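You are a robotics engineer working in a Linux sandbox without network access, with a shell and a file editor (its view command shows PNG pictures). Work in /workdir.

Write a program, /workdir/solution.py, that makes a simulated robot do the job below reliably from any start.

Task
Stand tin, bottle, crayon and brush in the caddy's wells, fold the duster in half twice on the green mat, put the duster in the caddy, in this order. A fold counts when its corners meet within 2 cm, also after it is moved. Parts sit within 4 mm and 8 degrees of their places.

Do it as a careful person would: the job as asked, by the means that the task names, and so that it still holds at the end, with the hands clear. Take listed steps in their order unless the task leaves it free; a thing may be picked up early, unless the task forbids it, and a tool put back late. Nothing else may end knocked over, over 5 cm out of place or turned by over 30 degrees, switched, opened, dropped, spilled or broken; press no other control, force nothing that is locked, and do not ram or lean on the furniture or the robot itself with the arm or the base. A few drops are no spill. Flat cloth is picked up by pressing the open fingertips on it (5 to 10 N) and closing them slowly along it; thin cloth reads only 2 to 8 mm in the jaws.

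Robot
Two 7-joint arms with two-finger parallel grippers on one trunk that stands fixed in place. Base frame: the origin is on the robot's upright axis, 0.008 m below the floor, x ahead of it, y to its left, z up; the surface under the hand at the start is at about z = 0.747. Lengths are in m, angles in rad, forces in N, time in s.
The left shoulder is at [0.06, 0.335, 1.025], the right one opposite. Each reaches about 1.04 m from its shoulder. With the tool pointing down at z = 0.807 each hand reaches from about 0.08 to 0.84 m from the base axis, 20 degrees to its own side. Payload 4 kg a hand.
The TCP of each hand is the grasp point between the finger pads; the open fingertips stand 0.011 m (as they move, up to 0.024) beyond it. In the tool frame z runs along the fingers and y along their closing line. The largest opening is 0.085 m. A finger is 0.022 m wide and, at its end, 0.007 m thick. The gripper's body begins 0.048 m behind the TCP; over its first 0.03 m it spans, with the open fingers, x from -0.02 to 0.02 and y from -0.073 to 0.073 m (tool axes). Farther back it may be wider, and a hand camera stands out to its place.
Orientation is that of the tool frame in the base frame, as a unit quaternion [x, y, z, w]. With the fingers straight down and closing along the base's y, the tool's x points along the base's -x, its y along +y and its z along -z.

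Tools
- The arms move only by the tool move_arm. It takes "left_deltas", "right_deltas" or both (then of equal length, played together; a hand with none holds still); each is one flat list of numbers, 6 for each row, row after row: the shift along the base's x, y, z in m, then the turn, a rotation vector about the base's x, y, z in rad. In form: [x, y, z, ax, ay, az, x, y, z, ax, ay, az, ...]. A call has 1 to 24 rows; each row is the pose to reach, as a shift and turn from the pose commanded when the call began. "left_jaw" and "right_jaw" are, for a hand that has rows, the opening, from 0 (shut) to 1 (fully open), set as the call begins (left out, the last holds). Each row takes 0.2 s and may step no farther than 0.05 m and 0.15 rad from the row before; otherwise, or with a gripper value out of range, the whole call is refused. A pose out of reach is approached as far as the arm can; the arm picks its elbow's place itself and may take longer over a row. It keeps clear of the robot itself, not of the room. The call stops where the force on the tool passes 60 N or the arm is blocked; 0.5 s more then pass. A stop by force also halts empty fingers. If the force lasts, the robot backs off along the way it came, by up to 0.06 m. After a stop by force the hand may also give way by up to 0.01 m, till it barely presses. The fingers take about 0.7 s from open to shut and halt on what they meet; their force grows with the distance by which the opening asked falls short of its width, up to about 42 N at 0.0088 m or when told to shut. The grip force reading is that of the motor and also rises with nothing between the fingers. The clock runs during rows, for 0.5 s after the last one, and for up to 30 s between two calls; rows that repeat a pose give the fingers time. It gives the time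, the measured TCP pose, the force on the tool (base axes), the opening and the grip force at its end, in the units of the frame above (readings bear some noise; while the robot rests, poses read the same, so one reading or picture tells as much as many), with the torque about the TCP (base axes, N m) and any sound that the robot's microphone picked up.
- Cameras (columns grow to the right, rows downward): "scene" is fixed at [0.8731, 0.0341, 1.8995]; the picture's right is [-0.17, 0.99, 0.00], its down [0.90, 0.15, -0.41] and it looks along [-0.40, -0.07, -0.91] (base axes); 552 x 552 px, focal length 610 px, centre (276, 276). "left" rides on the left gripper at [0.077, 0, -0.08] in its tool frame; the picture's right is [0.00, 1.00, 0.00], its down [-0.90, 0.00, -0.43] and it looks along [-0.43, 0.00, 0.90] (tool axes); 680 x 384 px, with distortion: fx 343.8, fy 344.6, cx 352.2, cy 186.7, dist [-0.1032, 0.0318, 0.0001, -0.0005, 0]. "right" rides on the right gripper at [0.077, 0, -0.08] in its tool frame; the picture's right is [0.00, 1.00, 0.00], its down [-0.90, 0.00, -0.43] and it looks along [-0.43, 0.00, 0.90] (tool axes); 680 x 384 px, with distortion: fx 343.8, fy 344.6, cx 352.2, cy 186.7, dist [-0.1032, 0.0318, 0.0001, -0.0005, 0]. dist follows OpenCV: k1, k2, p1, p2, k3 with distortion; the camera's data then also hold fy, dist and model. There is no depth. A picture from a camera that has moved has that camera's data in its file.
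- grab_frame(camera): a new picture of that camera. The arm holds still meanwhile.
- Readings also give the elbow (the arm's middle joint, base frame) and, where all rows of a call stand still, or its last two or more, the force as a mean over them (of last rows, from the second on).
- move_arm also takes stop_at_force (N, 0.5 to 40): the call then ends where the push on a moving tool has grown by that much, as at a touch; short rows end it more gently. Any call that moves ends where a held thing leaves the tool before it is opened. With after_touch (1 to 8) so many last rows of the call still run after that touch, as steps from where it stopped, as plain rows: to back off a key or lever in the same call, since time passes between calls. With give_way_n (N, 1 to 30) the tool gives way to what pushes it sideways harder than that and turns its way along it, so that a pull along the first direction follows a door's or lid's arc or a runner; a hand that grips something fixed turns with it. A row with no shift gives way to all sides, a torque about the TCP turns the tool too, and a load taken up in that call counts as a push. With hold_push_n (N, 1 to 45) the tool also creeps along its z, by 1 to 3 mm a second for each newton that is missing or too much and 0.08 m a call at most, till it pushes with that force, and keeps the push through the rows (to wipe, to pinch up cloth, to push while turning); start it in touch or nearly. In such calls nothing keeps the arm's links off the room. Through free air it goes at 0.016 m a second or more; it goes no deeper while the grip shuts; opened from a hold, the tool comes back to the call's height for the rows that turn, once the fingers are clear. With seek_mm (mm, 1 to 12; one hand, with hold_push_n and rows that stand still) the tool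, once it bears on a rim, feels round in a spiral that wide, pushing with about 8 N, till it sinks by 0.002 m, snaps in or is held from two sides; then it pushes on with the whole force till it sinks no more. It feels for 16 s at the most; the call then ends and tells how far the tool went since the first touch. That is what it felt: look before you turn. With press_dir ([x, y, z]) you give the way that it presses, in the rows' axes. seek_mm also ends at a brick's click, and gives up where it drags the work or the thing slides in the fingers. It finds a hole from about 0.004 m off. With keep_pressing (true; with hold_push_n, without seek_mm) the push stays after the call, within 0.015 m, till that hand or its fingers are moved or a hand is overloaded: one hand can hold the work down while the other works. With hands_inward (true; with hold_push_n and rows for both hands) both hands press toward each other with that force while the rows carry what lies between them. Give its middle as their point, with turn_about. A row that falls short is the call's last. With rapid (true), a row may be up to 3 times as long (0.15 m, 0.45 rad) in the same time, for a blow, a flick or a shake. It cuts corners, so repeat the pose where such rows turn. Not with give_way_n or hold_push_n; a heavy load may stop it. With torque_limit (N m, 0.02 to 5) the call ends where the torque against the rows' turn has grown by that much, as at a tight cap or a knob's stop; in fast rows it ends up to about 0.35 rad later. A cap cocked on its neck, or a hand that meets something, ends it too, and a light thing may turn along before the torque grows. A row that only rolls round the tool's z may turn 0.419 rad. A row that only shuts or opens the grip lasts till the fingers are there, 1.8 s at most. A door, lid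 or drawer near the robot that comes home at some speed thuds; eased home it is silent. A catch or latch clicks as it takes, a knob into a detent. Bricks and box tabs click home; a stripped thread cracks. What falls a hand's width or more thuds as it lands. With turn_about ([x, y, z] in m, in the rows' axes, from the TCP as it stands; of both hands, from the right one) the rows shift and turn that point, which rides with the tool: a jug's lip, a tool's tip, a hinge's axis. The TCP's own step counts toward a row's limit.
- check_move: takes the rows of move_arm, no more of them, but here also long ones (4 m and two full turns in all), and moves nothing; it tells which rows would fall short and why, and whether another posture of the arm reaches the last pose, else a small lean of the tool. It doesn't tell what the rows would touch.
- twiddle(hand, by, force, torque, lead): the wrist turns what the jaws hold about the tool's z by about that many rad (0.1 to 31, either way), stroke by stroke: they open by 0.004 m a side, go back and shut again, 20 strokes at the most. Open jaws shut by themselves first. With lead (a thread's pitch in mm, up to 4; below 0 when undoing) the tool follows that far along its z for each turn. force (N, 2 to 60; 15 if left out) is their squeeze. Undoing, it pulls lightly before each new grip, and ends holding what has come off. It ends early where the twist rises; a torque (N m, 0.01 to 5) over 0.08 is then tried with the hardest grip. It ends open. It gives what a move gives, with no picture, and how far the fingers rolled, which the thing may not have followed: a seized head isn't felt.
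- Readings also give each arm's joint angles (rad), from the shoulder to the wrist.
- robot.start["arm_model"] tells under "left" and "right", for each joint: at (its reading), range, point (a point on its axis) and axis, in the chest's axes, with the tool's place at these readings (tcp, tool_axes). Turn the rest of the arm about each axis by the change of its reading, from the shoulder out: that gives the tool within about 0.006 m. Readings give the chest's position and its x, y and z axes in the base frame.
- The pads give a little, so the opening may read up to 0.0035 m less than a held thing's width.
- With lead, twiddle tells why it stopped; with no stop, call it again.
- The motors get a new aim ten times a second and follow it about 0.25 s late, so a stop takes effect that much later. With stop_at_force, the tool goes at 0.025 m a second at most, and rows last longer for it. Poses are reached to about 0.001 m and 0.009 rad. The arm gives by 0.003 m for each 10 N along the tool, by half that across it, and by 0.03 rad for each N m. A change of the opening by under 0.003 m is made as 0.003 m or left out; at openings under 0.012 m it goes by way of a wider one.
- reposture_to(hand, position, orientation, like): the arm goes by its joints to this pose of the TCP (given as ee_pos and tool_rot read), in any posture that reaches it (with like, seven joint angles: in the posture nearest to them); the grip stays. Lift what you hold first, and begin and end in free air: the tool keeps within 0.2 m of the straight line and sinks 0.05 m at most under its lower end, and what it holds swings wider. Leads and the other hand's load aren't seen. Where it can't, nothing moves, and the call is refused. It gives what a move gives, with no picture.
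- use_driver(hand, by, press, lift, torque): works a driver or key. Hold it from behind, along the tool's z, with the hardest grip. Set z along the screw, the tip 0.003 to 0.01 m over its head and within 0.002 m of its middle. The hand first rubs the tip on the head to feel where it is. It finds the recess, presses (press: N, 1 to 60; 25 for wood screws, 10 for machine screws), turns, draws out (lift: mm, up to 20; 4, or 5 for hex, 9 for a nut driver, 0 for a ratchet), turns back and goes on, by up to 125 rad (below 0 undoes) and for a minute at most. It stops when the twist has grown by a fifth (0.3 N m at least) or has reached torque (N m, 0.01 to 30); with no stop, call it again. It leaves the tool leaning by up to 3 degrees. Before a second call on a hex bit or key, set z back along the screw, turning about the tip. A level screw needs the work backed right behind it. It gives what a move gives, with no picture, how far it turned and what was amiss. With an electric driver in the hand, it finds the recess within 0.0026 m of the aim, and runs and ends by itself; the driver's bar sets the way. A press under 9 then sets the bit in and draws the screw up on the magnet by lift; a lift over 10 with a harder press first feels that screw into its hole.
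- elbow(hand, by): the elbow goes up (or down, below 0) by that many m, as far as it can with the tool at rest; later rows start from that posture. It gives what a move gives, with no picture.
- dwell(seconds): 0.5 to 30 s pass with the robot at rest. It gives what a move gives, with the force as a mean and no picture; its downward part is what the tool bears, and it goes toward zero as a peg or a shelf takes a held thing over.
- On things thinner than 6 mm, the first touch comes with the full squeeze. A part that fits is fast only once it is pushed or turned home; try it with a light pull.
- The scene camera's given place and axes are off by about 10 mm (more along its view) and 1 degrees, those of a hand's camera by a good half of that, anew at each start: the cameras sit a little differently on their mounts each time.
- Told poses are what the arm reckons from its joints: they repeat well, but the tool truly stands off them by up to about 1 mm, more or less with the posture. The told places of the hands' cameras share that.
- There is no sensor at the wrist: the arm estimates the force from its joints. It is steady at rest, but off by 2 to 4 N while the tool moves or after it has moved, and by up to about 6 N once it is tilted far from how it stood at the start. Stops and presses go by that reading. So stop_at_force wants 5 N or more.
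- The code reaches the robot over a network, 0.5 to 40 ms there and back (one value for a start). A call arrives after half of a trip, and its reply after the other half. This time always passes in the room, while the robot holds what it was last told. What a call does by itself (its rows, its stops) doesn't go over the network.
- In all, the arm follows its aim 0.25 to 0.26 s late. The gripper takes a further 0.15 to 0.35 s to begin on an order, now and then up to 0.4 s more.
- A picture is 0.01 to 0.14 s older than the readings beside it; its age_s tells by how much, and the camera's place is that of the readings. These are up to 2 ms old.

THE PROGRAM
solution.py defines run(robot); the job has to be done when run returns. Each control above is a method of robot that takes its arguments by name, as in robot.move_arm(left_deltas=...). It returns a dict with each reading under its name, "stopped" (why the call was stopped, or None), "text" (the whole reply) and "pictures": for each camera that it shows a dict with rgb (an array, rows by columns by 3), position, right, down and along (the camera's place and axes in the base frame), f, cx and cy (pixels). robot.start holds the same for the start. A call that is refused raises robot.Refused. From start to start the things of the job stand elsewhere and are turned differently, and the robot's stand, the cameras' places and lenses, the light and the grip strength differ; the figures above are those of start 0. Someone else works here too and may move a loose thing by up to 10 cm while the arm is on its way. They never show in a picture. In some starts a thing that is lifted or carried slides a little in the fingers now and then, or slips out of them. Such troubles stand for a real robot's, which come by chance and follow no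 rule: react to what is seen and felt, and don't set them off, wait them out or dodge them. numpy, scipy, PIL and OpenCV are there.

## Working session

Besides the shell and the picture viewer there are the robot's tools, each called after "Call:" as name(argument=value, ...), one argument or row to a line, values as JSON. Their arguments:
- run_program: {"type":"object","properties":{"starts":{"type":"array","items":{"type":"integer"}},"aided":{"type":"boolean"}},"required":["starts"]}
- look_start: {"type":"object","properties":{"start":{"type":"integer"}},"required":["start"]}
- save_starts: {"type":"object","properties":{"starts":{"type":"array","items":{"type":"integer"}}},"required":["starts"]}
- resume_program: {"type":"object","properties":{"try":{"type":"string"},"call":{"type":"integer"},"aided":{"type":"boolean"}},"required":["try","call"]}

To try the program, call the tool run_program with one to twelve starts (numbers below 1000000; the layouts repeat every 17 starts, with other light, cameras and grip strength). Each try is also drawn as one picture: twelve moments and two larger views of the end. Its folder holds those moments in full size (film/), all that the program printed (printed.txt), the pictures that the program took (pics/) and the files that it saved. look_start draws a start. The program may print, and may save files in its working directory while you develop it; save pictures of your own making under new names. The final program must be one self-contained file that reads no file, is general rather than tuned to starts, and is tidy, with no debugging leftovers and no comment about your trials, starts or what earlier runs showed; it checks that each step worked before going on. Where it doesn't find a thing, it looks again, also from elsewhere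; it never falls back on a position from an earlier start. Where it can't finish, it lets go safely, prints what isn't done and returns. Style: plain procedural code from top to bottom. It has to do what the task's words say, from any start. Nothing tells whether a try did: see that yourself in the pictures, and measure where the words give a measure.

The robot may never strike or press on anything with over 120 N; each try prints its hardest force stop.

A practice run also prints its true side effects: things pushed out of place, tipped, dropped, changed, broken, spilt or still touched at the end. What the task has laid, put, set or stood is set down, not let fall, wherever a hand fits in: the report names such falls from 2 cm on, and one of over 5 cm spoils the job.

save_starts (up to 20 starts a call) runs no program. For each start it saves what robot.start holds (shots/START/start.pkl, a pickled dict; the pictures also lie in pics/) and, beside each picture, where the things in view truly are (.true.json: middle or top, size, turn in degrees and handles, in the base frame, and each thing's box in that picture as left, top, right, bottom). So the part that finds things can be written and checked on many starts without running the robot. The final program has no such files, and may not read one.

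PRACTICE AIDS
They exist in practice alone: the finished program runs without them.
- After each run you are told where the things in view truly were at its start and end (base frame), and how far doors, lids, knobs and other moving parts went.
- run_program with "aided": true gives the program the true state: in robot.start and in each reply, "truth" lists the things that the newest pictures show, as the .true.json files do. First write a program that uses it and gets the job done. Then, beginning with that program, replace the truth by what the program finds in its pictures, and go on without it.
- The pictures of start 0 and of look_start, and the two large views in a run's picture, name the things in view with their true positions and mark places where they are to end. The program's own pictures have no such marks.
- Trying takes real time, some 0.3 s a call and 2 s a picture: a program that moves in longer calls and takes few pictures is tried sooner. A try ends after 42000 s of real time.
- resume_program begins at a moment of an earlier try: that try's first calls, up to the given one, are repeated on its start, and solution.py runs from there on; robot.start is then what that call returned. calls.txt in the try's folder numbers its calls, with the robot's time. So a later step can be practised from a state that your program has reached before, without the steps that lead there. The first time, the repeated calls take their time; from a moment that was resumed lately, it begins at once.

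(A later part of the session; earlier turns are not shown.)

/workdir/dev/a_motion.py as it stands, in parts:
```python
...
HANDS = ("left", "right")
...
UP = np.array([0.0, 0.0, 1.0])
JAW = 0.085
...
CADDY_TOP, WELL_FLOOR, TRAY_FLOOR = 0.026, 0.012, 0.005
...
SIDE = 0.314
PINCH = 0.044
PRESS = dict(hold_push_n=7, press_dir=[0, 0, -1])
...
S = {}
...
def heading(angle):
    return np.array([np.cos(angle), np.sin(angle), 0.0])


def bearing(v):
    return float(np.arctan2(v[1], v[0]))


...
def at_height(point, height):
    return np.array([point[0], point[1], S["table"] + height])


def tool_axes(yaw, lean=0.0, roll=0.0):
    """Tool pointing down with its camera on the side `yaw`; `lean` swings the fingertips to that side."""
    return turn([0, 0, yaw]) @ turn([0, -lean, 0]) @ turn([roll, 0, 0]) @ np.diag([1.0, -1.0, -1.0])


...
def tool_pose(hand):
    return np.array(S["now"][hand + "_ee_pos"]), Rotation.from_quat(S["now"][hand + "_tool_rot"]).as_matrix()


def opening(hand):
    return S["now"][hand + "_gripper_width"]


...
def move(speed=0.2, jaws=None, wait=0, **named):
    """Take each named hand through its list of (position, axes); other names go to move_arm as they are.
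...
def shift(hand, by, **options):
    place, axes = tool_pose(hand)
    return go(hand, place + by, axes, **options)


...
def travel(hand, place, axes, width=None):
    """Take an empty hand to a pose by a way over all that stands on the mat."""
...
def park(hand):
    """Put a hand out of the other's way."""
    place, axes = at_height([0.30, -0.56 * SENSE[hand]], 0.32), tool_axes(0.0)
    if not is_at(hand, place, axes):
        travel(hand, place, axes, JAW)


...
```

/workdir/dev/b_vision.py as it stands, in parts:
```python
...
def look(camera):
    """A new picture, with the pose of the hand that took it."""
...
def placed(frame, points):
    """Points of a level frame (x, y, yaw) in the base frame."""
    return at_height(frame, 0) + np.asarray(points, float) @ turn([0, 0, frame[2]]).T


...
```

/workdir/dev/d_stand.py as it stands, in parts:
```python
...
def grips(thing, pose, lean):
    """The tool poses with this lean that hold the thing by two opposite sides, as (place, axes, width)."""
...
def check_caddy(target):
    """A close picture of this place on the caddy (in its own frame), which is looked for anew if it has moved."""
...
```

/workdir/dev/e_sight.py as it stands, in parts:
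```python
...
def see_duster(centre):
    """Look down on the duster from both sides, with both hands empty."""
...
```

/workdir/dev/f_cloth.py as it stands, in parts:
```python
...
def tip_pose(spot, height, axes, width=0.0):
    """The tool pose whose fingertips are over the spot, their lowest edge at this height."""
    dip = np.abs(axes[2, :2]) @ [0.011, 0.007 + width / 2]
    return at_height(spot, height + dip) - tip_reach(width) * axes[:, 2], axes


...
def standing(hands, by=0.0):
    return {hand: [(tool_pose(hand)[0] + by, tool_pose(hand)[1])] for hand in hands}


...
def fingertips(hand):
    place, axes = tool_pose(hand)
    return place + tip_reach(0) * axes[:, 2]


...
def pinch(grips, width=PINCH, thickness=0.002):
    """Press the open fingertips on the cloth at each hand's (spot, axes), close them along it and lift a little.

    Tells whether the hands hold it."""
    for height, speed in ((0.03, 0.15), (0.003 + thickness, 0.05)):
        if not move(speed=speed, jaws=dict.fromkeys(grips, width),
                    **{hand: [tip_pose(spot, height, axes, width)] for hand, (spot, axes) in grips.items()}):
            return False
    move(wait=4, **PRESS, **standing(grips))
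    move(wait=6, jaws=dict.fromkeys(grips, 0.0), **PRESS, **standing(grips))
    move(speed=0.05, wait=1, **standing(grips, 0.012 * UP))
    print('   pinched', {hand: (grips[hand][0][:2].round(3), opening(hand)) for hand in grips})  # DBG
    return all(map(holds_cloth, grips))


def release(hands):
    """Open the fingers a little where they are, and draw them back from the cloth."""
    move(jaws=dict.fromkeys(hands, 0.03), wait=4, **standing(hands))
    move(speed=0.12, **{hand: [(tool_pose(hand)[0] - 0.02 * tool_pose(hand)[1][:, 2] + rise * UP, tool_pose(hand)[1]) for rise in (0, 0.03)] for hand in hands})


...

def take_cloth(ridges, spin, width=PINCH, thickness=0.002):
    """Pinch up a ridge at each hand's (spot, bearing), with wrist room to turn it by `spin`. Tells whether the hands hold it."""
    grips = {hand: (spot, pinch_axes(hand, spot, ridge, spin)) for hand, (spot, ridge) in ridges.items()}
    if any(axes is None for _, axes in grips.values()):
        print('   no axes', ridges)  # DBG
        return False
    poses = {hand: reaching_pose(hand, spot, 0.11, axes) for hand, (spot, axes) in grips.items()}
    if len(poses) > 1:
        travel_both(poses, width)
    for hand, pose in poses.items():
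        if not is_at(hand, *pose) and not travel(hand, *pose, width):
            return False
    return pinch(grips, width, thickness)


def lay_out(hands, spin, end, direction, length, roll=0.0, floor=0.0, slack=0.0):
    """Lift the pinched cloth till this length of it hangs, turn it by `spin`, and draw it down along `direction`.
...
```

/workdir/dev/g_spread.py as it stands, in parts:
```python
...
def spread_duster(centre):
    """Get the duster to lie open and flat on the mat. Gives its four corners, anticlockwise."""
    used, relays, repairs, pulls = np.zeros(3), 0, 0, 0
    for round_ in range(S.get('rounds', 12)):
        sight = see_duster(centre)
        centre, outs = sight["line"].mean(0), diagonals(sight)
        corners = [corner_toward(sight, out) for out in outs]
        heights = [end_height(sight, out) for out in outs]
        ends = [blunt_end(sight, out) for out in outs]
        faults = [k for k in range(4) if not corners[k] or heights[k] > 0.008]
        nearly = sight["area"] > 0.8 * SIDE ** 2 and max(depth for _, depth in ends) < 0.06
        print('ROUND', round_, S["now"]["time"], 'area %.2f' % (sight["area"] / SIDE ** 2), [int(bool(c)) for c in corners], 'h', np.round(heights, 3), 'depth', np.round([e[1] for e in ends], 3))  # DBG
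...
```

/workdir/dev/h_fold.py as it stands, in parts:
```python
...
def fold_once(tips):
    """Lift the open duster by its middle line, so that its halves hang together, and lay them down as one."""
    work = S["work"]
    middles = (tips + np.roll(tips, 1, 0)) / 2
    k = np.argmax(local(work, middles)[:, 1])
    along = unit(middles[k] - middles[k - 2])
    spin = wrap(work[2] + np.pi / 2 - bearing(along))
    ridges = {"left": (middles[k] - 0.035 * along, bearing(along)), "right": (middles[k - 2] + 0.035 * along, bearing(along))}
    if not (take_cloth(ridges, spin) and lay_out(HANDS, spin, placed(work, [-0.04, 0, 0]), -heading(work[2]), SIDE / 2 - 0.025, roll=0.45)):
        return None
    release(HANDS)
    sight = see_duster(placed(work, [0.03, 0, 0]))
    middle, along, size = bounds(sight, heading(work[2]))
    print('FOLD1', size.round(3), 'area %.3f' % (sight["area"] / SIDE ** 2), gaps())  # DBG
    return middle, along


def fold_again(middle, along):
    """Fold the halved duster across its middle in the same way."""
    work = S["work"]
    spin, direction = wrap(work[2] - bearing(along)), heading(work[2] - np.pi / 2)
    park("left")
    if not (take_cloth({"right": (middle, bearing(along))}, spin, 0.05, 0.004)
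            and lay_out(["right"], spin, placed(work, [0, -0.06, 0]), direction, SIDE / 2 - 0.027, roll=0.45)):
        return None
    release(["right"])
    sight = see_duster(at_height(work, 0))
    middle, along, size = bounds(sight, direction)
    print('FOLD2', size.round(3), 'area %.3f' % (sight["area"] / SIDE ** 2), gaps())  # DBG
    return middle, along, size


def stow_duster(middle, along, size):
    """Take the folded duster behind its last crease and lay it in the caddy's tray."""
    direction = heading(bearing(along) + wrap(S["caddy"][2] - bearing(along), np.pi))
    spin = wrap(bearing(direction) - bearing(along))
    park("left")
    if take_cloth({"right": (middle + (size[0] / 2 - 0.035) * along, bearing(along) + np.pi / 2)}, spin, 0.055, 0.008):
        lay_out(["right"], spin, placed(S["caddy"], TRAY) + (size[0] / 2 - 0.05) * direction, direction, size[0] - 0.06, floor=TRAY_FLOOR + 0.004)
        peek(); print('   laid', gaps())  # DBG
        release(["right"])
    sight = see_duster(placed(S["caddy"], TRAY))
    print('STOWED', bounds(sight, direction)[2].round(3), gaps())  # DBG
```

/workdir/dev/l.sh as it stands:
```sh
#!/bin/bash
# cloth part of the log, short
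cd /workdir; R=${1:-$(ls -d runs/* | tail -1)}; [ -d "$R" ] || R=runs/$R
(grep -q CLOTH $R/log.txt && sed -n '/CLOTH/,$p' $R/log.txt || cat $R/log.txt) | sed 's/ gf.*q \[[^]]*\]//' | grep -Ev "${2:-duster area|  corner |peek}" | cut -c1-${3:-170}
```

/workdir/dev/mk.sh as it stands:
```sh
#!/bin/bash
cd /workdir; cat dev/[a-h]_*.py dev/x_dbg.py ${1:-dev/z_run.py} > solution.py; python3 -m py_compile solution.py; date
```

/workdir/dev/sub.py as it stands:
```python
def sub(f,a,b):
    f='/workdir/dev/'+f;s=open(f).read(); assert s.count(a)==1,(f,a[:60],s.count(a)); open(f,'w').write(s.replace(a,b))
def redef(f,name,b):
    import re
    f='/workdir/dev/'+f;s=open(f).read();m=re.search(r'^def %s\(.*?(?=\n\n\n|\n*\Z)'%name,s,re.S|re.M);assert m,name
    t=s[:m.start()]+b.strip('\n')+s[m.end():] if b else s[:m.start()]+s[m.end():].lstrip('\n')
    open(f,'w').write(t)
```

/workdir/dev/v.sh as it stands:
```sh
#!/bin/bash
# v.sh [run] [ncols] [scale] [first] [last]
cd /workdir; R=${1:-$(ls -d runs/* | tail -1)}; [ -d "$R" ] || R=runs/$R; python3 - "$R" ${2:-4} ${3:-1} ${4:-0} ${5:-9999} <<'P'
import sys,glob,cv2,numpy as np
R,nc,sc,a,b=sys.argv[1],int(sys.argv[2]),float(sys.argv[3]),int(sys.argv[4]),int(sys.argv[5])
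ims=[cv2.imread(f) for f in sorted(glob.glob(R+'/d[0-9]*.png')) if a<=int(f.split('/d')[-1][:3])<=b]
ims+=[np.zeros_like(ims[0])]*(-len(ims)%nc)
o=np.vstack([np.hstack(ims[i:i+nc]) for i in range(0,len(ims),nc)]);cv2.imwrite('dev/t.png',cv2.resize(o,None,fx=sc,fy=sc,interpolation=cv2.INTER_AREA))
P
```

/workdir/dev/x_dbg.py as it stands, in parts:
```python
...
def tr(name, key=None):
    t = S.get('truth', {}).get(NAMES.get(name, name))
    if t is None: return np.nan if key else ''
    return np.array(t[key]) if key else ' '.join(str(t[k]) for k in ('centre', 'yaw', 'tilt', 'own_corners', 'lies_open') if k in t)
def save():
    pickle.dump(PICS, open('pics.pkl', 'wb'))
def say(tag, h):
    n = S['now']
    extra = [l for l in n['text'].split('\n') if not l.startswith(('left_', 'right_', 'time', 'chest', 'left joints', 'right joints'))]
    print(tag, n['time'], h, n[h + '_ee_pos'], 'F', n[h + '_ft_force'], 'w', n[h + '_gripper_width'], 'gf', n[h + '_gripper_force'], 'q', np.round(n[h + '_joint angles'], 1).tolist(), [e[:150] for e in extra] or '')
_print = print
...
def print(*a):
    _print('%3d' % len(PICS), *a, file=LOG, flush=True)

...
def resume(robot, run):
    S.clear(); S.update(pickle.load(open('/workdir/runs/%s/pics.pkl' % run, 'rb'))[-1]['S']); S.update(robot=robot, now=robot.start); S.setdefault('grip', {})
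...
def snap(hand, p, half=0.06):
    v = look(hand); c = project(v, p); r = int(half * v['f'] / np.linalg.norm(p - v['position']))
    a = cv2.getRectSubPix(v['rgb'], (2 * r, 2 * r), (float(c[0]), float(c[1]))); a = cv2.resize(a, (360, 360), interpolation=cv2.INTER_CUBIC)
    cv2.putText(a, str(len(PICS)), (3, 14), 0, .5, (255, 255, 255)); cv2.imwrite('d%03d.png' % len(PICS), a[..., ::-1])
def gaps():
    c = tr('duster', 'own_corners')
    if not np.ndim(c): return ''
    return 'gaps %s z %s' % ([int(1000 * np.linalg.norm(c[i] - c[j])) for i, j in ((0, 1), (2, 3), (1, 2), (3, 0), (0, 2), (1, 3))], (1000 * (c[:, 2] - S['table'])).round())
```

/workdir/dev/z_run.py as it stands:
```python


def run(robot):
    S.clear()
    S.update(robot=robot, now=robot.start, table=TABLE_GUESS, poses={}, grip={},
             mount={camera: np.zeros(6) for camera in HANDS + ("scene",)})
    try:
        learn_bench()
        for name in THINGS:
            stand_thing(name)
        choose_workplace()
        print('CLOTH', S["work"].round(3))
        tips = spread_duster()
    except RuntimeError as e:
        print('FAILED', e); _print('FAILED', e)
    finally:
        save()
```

```bash
cd /workdir; dev/l.sh "" "  corner " 230; dev/v.sh "" 4 0.8
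```

```text
  1 pressed 442.9 right [0.5452, 0.03, 0.7694] F [-1.3, -0.4, 4.3] w 0.0504 
  1 shut 447.2 right [0.5462, 0.0302, 0.7727] F [-0.8, -0.9, 7.2] w 0.0017 
  5 7 0.05 1 0.0017 [ 23.   7.  -6. -19.] [ 28.   6.  -6. -25.]
  6    back [ 17.  -2.  -2. -21.]
  7 pressed 458.1 right [0.5447, 0.0289, 0.7696] F [-2.2, -0.3, 9.5] w 0.05 
  7 shut 466.3 right [0.5466, 0.0292, 0.7727] F [-0.8, -0.6, 9.4] w 0.0021 
 11 10 0.05 6 0.0021 [ 28.  23. -19. -21.] [ 34.  24. -17. -20.]
 12    back [ 16.  13. -14. -18.]
 13 pressed 477.2 right [0.5462, 0.0286, 0.7693] F [-3.3, -2.7, 15.1] w 0.0508 
 13 shut 484.0 right [0.5486, 0.0278, 0.7726] F [1.0, -0.8, 15.3] w 0.0036 
 15   !short [0.549 0.028 0.803] 485.6 right [0.5452, 0.027, 0.7917] F [-2.0, 0.7, 0.5] w 0.0021 
 17 16 0.05 1 0.0021 [17. 19. -1.  0.] [20. 22. -2. -3.]
 17   !stop 491.4 right [0.5453, 0.0268, 0.7988] F [-0.4, -0.6, 1.4] w 0.0496 ['stopped in row 2 (right hand): the held thing left the tool; the commanded pose is now the measured one']
 18    back [ 3.  9. 14. 14.]
 19 pressed 495.3 right [0.5458, 0.0372, 0.7647] F [-0.6, -1.2, 4.6] w 0.0708 
 19 shut 500.5 right [0.5465, 0.0387, 0.7729] F [-0.8, 0.4, 7.0] w 0.0023 
 23 7 0.07 1 0.0023 [ 22.  20. -19. -27.] [ 28.  26. -26. -33.]
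 24    back [ 3.  4. -1. -6.]
```

View /workdir/dev/t.png

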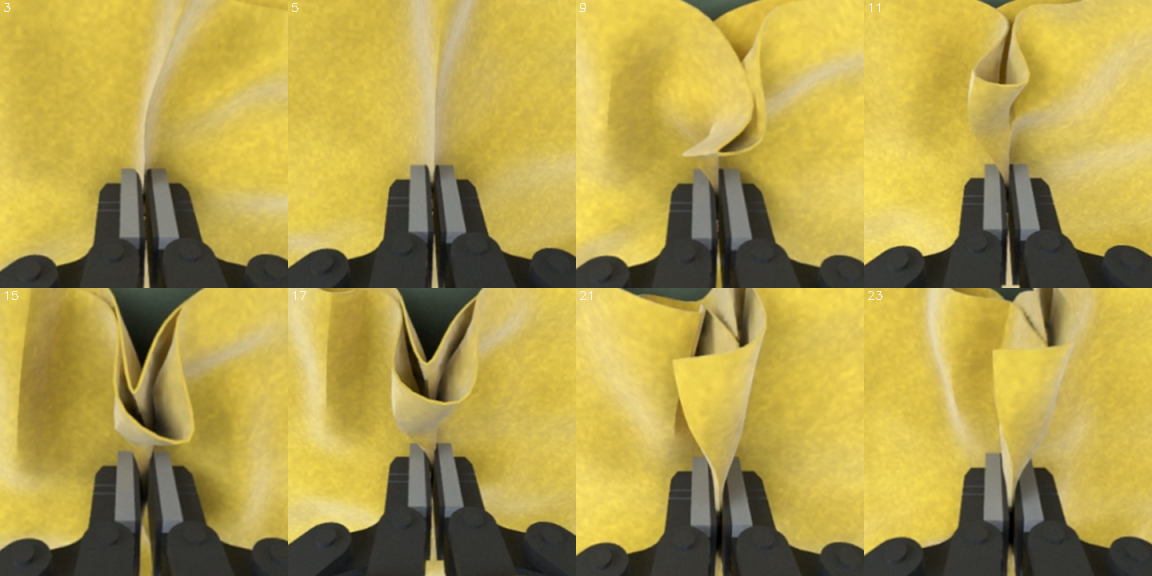

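```bash
cd /workdir && python3 - <<'P'
import sys; sys.path.insert(0,'dev')
from sub import sub, redef
sub('f_cloth.py','''    move(wait=4, **PRESS, **standing(grips))
    move(wait=6, jaws=dict.fromkeys(grips, 0.0), **PRESS, **standing(grips))
''','''    press = dict(PRESS, hold_push_n=10) if thickness > 0.002 else PRESS
    move(wait=6, **press, **standing(grips))
    if S.get('peeks'): [say('   pressed', hand) for hand in grips]  # DBG
    for step in np.arange(width - 0.008, 0.012, -0.008) if thickness > 0.002 else ():
        move(wait=1, jaws=dict.fromkeys(grips, step), **press, **standing(grips))
    move(wait=5, jaws=dict.fromkeys(grips, 0.0), **press, **standing(grips))
''')
P
cat > dev/y2.py <<'P'


def oc(tag):
    look('scene'); print(tag, [opening(h) for h in HANDS], tr('duster', 'own_corners').tolist(), gaps())
def run(robot):
    resume(robot, '025_start0'); S['peeks'] = True
    try:
        work = S['work']
        travel('left', np.array([0.50, 0.33, 0.86]), tool_axes(-np.pi / 2, 1.2), JAW)
        oc('before')
        take_cloth({'right': (np.array([0.54, 0.032, S['table']]), -0.02)}, 0, 0.05, 0.004); oc('pinched')
        shift('right', 0.15 * UP, speed=0.1, wait=3); oc('hanging'); snap('left', fingertips('right') - 0.06 * UP, 0.12)
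        lay_out(['right'], 0, placed(work, [0, -0.06, 0]) , heading(work[2] - np.pi / 2), SIDE / 2 - 0.022, roll=0.45) if park('left') is None else 0
        oc('laid'); snap('right', fingertips('right') + [0.03, 0.06, 0], 0.12)
        release(['right']); see_duster(at_height(work, 0)); oc('end')
    except RuntimeError as e:
        print('FAILED', e); _print('FAILED', e)
    finally:
        save()
P
dev/mk.sh dev/y2.py
```

```text
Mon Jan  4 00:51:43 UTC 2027
```

Call:
resume_program(
  try="027_start0",
  call=243,
  aided=true,
)

```text
start 0: the program ran to its end; ended at 486 s after 32 calls; force stops 0; side effects: none; picture: runs/029_start0/film.png
truly, at the start (base frame, m): caddy middle [0.52, -0.303, 0.76], turned -90.0 degrees; wax tin middle [0.63, -0.096, 0.762], turned 56.0 degrees; oil bottle middle [0.489, 0.094, 0.787], turned 161.0 degrees; filler crayon middle [0.357, -0.073, 0.78], turned -85.0 degrees; buffing brush middle [0.454, -0.053, 0.764], turned -118.0 degrees; duster middle [0.513, 0.213, 0.764], its own corners [[0.633, 0.247, 0.749], [0.535, 0.224, 0.748], [0.391, 0.116, 0.748], [0.512, 0.274, 0.748]], 25% lying open; green mat top [0.649, -0.023, 0.747], turned 89.0 degrees; caddy top [0.487, -0.303, 0.752], turned 90.0 degrees; short divider middle [0.572, -0.536, 0.763], turned -91.0 degrees
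truly, at the end (base frame, m): caddy middle [0.52, -0.303, 0.76], turned -90.0 degrees; wax tin middle [0.634, -0.222, 0.774], turned 44.0 degrees; oil bottle middle [0.635, -0.284, 0.799], turned 164.0 degrees; filler crayon middle [0.635, -0.336, 0.792], turned 171.0 degrees; buffing brush middle [0.635, -0.391, 0.776], turned -179.0 degrees; duster middle [0.524, 0.032, 0.751], its own corners [[0.606, 0.093, 0.748], [0.603, 0.102, 0.748], [0.605, 0.105, 0.756], [0.612, 0.086, 0.755]], 27% lying open; green mat top [0.649, -0.023, 0.747], turned 89.0 degrees; caddy top [0.487, -0.303, 0.752], turned 90.0 degrees
```

```bash
cd /workdir; dev/l.sh "" "  corner |duster area" 230; dev/v.sh "" 4 1
```

```text
  1 before [0.0848, 0.0853] [[0.599, -0.134, 0.753], [0.613, -0.121, 0.757], [0.614, 0.193, 0.748], [0.622, 0.181, 0.75]] gaps [19, 14, 314, 315, 327, 302] z [ 6. 10.  1.  3.]
  1    pressed 448.3 right [0.5407, 0.0329, 0.7691] F [-2.6, -2.1, 10.5] w 0.0508 
  1    pinched {'right': (array([0.54 , 0.032]), 0.0023)}
  2 pinched [0.0848, 0.0023] [[0.609, -0.108, 0.756], [0.617, -0.104, 0.754], [0.623, 0.165, 0.75], [0.63, 0.146, 0.752]] gaps [9, 20, 269, 254, 273, 250] z [9. 7. 3. 5.]
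  3 hanging [0.0848, 0.0023] [[0.622, 0.02, 0.771], [0.62, 0.03, 0.767], [0.614, 0.049, 0.765], [0.601, 0.072, 0.783]] gaps [10, 31, 20, 57, 30, 48] z [24. 20. 18. 36.]
  5   peek [0.0848, 0.0023] [0.53, 0.187, 0.844] [[0.612, 0.163, 0.782], [0.607, 0.186, 0.775], [0.598, 0.209, 0.772], [0.574, 0.232, 0.789]] 0.09
  6 laid [0.0848, 0.0023] [[0.606, 0.093, 0.748], [0.603, 0.102, 0.748], [0.605, 0.105, 0.756], [0.611, 0.086, 0.755]] gaps [9, 19, 8, 11, 14, 19] z [1. 1. 9. 8.]
 10 end [0.0848, 0.0853] [[0.606, 0.093, 0.748], [0.603, 0.102, 0.748], [0.605, 0.105, 0.756], [0.612, 0.086, 0.755]] gaps [9, 20, 8, 11, 14, 19] z [1. 1. 9. 8.]
```

View /workdir/dev/t.png

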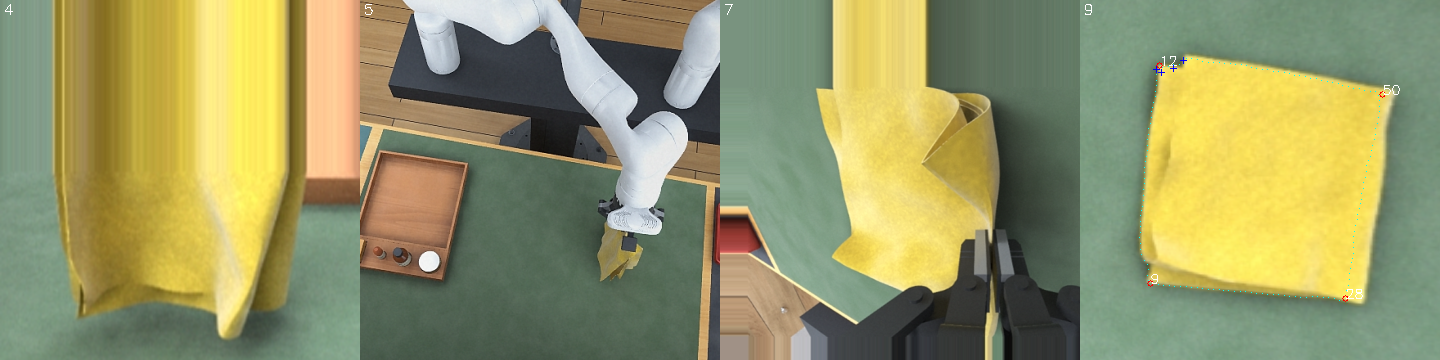

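```bash
cd /workdir && python3 - <<'P'
import sys; sys.path.insert(0,'dev')
from sub import sub, redef
redef('f_cloth.py','pinch','''
def pinch(grips, width=PINCH, layers=1, toward=np.zeros(3)):
    """Press the open fingertips on the cloth at each hand's (spot, axes), close them along it and lift a little.

    The finger on the side `toward` stays in its place meanwhile. Tells whether the hands hold the cloth."""
    for height, speed in ((0.03, 0.15), (0.003 + 0.0015 * layers, 0.05)):
        if not move(speed=speed, jaws=dict.fromkeys(grips, width),
                    **{hand: [tip_pose(spot, height, axes, width)] for hand, (spot, axes) in grips.items()}):
            return False
    press = dict(PRESS, hold_push_n=10) if layers > 1 else PRESS
    places = {hand: tool_pose(hand)[0] for hand in grips}
    for step in [width] + list(np.arange(width - 0.008, 0.012, -0.008)) * (layers > 1) + [0.0]:
        move(wait=5 if step in (width, 0.0) else 1, jaws=dict.fromkeys(grips, step), **press,
             **{hand: [(np.r_[places[hand][:2], tool_pose(hand)[0][2]] + (width - step) / 2 * toward, grips[hand][1])] for hand in grips})
    move(speed=0.05, wait=1, **standing(grips, 0.012 * UP))
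    print('   pinched', {hand: (grips[hand][0][:2].round(3).tolist(), opening(hand)) for hand in grips})  # DBG
    if layers > 1: look('scene'); print('   at pinch', gaps())  # DBG
    return all(map(holds_cloth, grips))
''')
sub('f_cloth.py','def take_cloth(ridges, spin, width=PINCH, thickness=0.002):','def take_cloth(ridges, spin, width=PINCH, **options):')
sub('f_cloth.py','return pinch(grips, width, thickness)','return pinch(grips, width, **options)')
sub('h_fold.py','spin, 0.05, 0.004)','spin, 0.05, layers=2)')
sub('h_fold.py','SIDE / 2 - 0.027, roll','SIDE / 2 - 0.02, roll')
sub('h_fold.py','SIDE / 2 - 0.025, roll','SIDE / 2 - 0.02, roll')
sub('h_fold.py','(size[0] / 2 - 0.035) * along, bearing(along) + np.pi / 2)}, spin, 0.055, 0.008)','(size[0] / 2 - 0.018) * along, bearing(along) + np.pi / 2)}, spin, 0.06, layers=4, toward=-along)')
sub('h_fold.py','(size[0] / 2 - 0.05) * direction, direction, size[0] - 0.06, floor=TRAY_FLOOR + 0.004)','(size[0] / 2 - 0.045) * direction, direction, size[0] - 0.045, floor=TRAY_FLOOR + 0.004)')
sub('z_run.py','''        tips = spread_duster()
''','''        tips = spread_duster(S["heap"].mean(0) if len(S["heap"]) else at_height(S["work"], 0))
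        print('FLAT', S["now"]["time"])
        half = fold_once(tips)
        quarter = half and fold_again(*half)
        if quarter:
            check_caddy([0, 0, CADDY_TOP])
            stow_duster(*quarter)
''')
sub('g_spread.py',"S.get('rounds', 12)","S.get('rounds', 10)")
P
dev/mk.sh
```

```text
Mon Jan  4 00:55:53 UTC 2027
```

Call:
run_program(
  starts=[1,3,6,9,12],
  aided=true,
)

```text
start 1: the program ran to its end; ended at 633 s after 365 calls; force stops 0; side effects: none; picture: runs/030_start1/film.png
truly, at the start (base frame, m): caddy middle [0.531, -0.255, 0.761], turned -82.0 degrees; wax tin middle [0.651, -0.068, 0.762], turned 115.0 degrees; oil bottle middle [0.569, -0.01, 0.787], turned -135.0 degrees; filler crayon middle [0.477, 0.09, 0.781], turned -122.0 degrees; buffing brush middle [0.391, -0.058, 0.764], turned 42.0 degrees; duster middle [0.501, 0.246, 0.767], its own corners [[0.6, 0.312, 0.75], [0.522, 0.251, 0.748], [0.428, 0.105, 0.748], [0.507, 0.301, 0.75]], 25% lying open; green mat top [0.618, 0.039, 0.748], turned 96.0 degrees; caddy top [0.499, -0.259, 0.753], turned 98.0 degrees; short divider middle [0.608, -0.48, 0.763], turned -84.0 degrees; scrap tray middle [0.352, 0.503, 0.759], turned -84.0 degrees; drawer pull middle [0.412, -0.531, 0.769], turned -84.0 degrees; short divider middle [0.612, -0.522, 0.763], turned -84.0 degrees; long divider middle [0.49, -0.548, 0.763], turned -84.0 degrees
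truly, at the end (base frame, m): caddy middle [0.531, -0.255, 0.761], turned -82.0 degrees; wax tin middle [0.634, -0.16, 0.774], turned 95.0 degrees; oil bottle middle [0.642, -0.222, 0.799], turned -111.0 degrees; filler crayon middle [0.649, -0.273, 0.793], turned 139.0 degrees; buffing brush middle [0.658, -0.329, 0.776], turned 8.0 degrees; duster middle [0.52, 0.08, 0.751], its own corners [[0.687, -0.058, 0.748], [0.385, -0.083, 0.748], [0.352, 0.228, 0.755], [0.648, 0.244, 0.748]], 93% lying open; green mat top [0.618, 0.039, 0.748], turned 96.0 degrees; caddy top [0.499, -0.259, 0.753], turned 98.0 degrees; scrap tray middle [0.352, 0.503, 0.759], turned -84.0 degrees
FAILED the duster would not lie flat

start 3: the program ran to its end; ended at 603 s after 334 calls; force stops 0; side effects: none; picture: runs/030_start3/film.png
truly, at the start (base frame, m): caddy middle [0.572, -0.255, 0.747], turned -89.0 degrees; wax tin middle [0.335, -0.208, 0.749], turned 110.0 degrees; oil bottle middle [0.563, -0.01, 0.774], turned 88.0 degrees; filler crayon middle [0.345, -0.102, 0.767], turned 124.0 degrees; buffing brush middle [0.424, 0.009, 0.751], turned 34.0 degrees; duster middle [0.537, 0.18, 0.754], its own corners [[0.644, 0.217, 0.735], [0.554, 0.187, 0.735], [0.489, 0.108, 0.739], [0.551, 0.218, 0.745]], 20% lying open; green mat top [0.622, -0.061, 0.734], turned 88.0 degrees; caddy top [0.539, -0.256, 0.739], turned 91.0 degrees; scrap tray middle [0.422, 0.435, 0.745], turned -92.0 degrees; short divider middle [0.543, -0.573, 0.75], turned -92.0 degrees
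truly, at the end (base frame, m): caddy middle [0.598, -0.317, 0.747], turned -89.0 degrees; wax tin middle [0.711, -0.236, 0.761], turned 93.0 degrees; oil bottle middle [0.713, -0.297, 0.786], turned 107.0 degrees; filler crayon middle [0.713, -0.349, 0.779], turned 19.0 degrees; buffing brush middle [0.714, -0.405, 0.763], turned -179.0 degrees; duster middle [0.493, 0.014, 0.736], its own corners [[0.347, 0.179, 0.735], [0.327, -0.127, 0.74], [0.636, -0.15, 0.735], [0.657, 0.145, 0.735]], 97% lying open; green mat top [0.622, -0.061, 0.734], turned 88.0 degrees; caddy top [0.565, -0.318, 0.739], turned 91.0 degrees; scrap tray middle [0.422, 0.435, 0.745], turned -92.0 degrees; short divider middle [0.543, -0.573, 0.75], turned -92.0 degrees
FAILED the duster would not lie flat

start 6: the program ran to its end; ended at 697 s after 384 calls; force stops 0; side effects: none; picture: runs/030_start6/film.png
truly, at the start (base frame, m): caddy middle [0.56, -0.394, 0.757], turned -94.0 degrees; wax tin middle [0.687, -0.182, 0.759], turned 175.0 degrees; oil bottle middle [0.567, -0.223, 0.784], turned -139.0 degrees; filler crayon middle [0.671, -0.087, 0.777], turned -92.0 degrees; buffing brush middle [0.472, -0.118, 0.761], turned -67.0 degrees; duster middle [0.602, 0.101, 0.765], its own corners [[0.708, 0.139, 0.747], [0.63, 0.099, 0.745], [0.484, 0.029, 0.745], [0.631, 0.167, 0.745]], 24% lying open; green mat top [0.725, -0.088, 0.744], turned 87.0 degrees; caddy top [0.527, -0.392, 0.749], turned 86.0 degrees; drawer pull middle [0.436, -0.62, 0.765], turned -93.0 degrees
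truly, at the end (base frame, m): caddy middle [0.56, -0.394, 0.757], turned -94.0 degrees; wax tin middle [0.68, -0.322, 0.771], turned 159.0 degrees; oil bottle middle [0.676, -0.383, 0.796], turned -110.0 degrees; filler crayon middle [0.672, -0.436, 0.789], turned -173.0 degrees; buffing brush middle [0.668, -0.491, 0.773], turned 177.0 degrees; duster middle [0.576, 0.025, 0.747], its own corners [[0.423, 0.183, 0.749], [0.424, -0.128, 0.75], [0.733, -0.13, 0.748], [0.723, 0.173, 0.757]], 94% lying open; green mat top [0.725, -0.088, 0.744], turned 87.0 degrees; caddy top [0.527, -0.392, 0.749], turned 86.0 degrees; scrap tray middle [0.532, 0.412, 0.755], turned -93.0 degrees; drawer pull middle [0.436, -0.62, 0.765], turned -93.0 degrees; drawer pull middle [0.433, -0.68, 0.765], turned -93.0 degrees; long divider middle [0.51, -0.649, 0.76], turned -93.0 degrees
FAILED the duster would not lie flat

start 9: the program ran to its end; ended at 593 s after 336 calls; force stops 0; side effects: none; picture: runs/030_start9/film.png
truly, at the start (base frame, m): caddy middle [0.65, -0.247, 0.748], turned -83.0 degrees; wax tin middle [0.73, 0.034, 0.749], turned 69.0 degrees; oil bottle middle [0.419, -0.089, 0.774], turned -35.0 degrees; filler crayon middle [0.628, -0.038, 0.768], turned 32.0 degrees; buffing brush middle [0.438, 0.008, 0.751], turned 139.0 degrees; duster middle [0.494, 0.223, 0.75], its own corners [[0.59, 0.293, 0.735], [0.486, 0.231, 0.735], [0.417, 0.109, 0.735], [0.555, 0.178, 0.735]], 26% lying open; green mat top [0.693, 0.015, 0.735], turned 104.0 degrees; caddy top [0.618, -0.251, 0.74], turned 97.0 degrees; scrap tray middle [0.362, 0.435, 0.746], turned -76.0 degrees
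truly, at the end (base frame, m): caddy middle [0.65, -0.247, 0.748], turned -83.0 degrees; wax tin middle [0.753, -0.152, 0.761], turned 49.0 degrees; oil bottle middle [0.762, -0.214, 0.786], turned -11.0 degrees; filler crayon middle [0.769, -0.265, 0.78], turned 63.0 degrees; buffing brush middle [0.775, -0.322, 0.763], turned -173.0 degrees; duster middle [0.54, 0.085, 0.736], its own corners [[0.73, -0.025, 0.739], [0.651, 0.279, 0.735], [0.351, 0.195, 0.743], [0.429, -0.107, 0.735]], 98% lying open; green mat top [0.693, 0.015, 0.735], turned 104.0 degrees; caddy top [0.618, -0.251, 0.74], turned 97.0 degrees; scrap tray middle [0.362, 0.435, 0.746], turned -76.0 degrees; shelf unit middle [0.489, 0.607, 0.783], turned -76.0 degrees; split insert middle [0.612, 0.648, 0.737], turned -76.0 degrees; cherry insert middle [0.401, 0.593, 0.772], turned -76.0 degrees; cherry insert middle [0.353, 0.581, 0.772], turned -76.0 degrees
FAILED the duster would not lie flat

start 12: the program ran to its end; ended at 558 s after 291 calls; force stops 0; side effects: none; picture: runs/030_start12/film.png
truly, at the start (base frame, m): caddy middle [0.495, -0.105, 0.756], turned -176.0 degrees; wax tin middle [0.352, 0.119, 0.758], turned 85.0 degrees; oil bottle middle [0.624, 0.196, 0.783], turned 50.0 degrees; filler crayon middle [0.407, 0.155, 0.776], turned 40.0 degrees; buffing brush middle [0.576, 0.114, 0.76], turned -164.0 degrees; duster middle [0.473, 0.398, 0.765], its own corners [[0.573, 0.458, 0.744], [0.492, 0.406, 0.744], [0.38, 0.27, 0.744], [0.473, 0.454, 0.744]], 27% lying open; green mat top [0.607, 0.163, 0.743], turned 98.0 degrees; caddy top [0.493, -0.072, 0.748], turned 4.0 degrees; scrap tray middle [0.323, 0.616, 0.754], turned -82.0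 degrees
truly, at the end (base frame, m): caddy middle [0.495, -0.105, 0.756], turned -176.0 degrees; wax tin middle [0.584, -0.212, 0.77], turned 32.0 degrees; oil bottle middle [0.522, -0.217, 0.795], turned 41.0 degrees; filler crayon middle [0.471, -0.221, 0.788], turned 1.0 degrees; buffing brush middle [0.414, -0.225, 0.772], turned 95.0 degrees; duster middle [0.486, 0.276, 0.745], its own corners [[0.349, 0.103, 0.744], [0.656, 0.141, 0.757], [0.625, 0.449, 0.744], [0.311, 0.412, 0.744]], 98% lying open; green mat top [0.607, 0.163, 0.743], turned 98.0 degrees; caddy top [0.493, -0.072, 0.748], turned 4.0 degrees; scrap tray middle [0.323, 0.616, 0.754], turned -82.0 degrees
FAILED the duster would not lie flat
```

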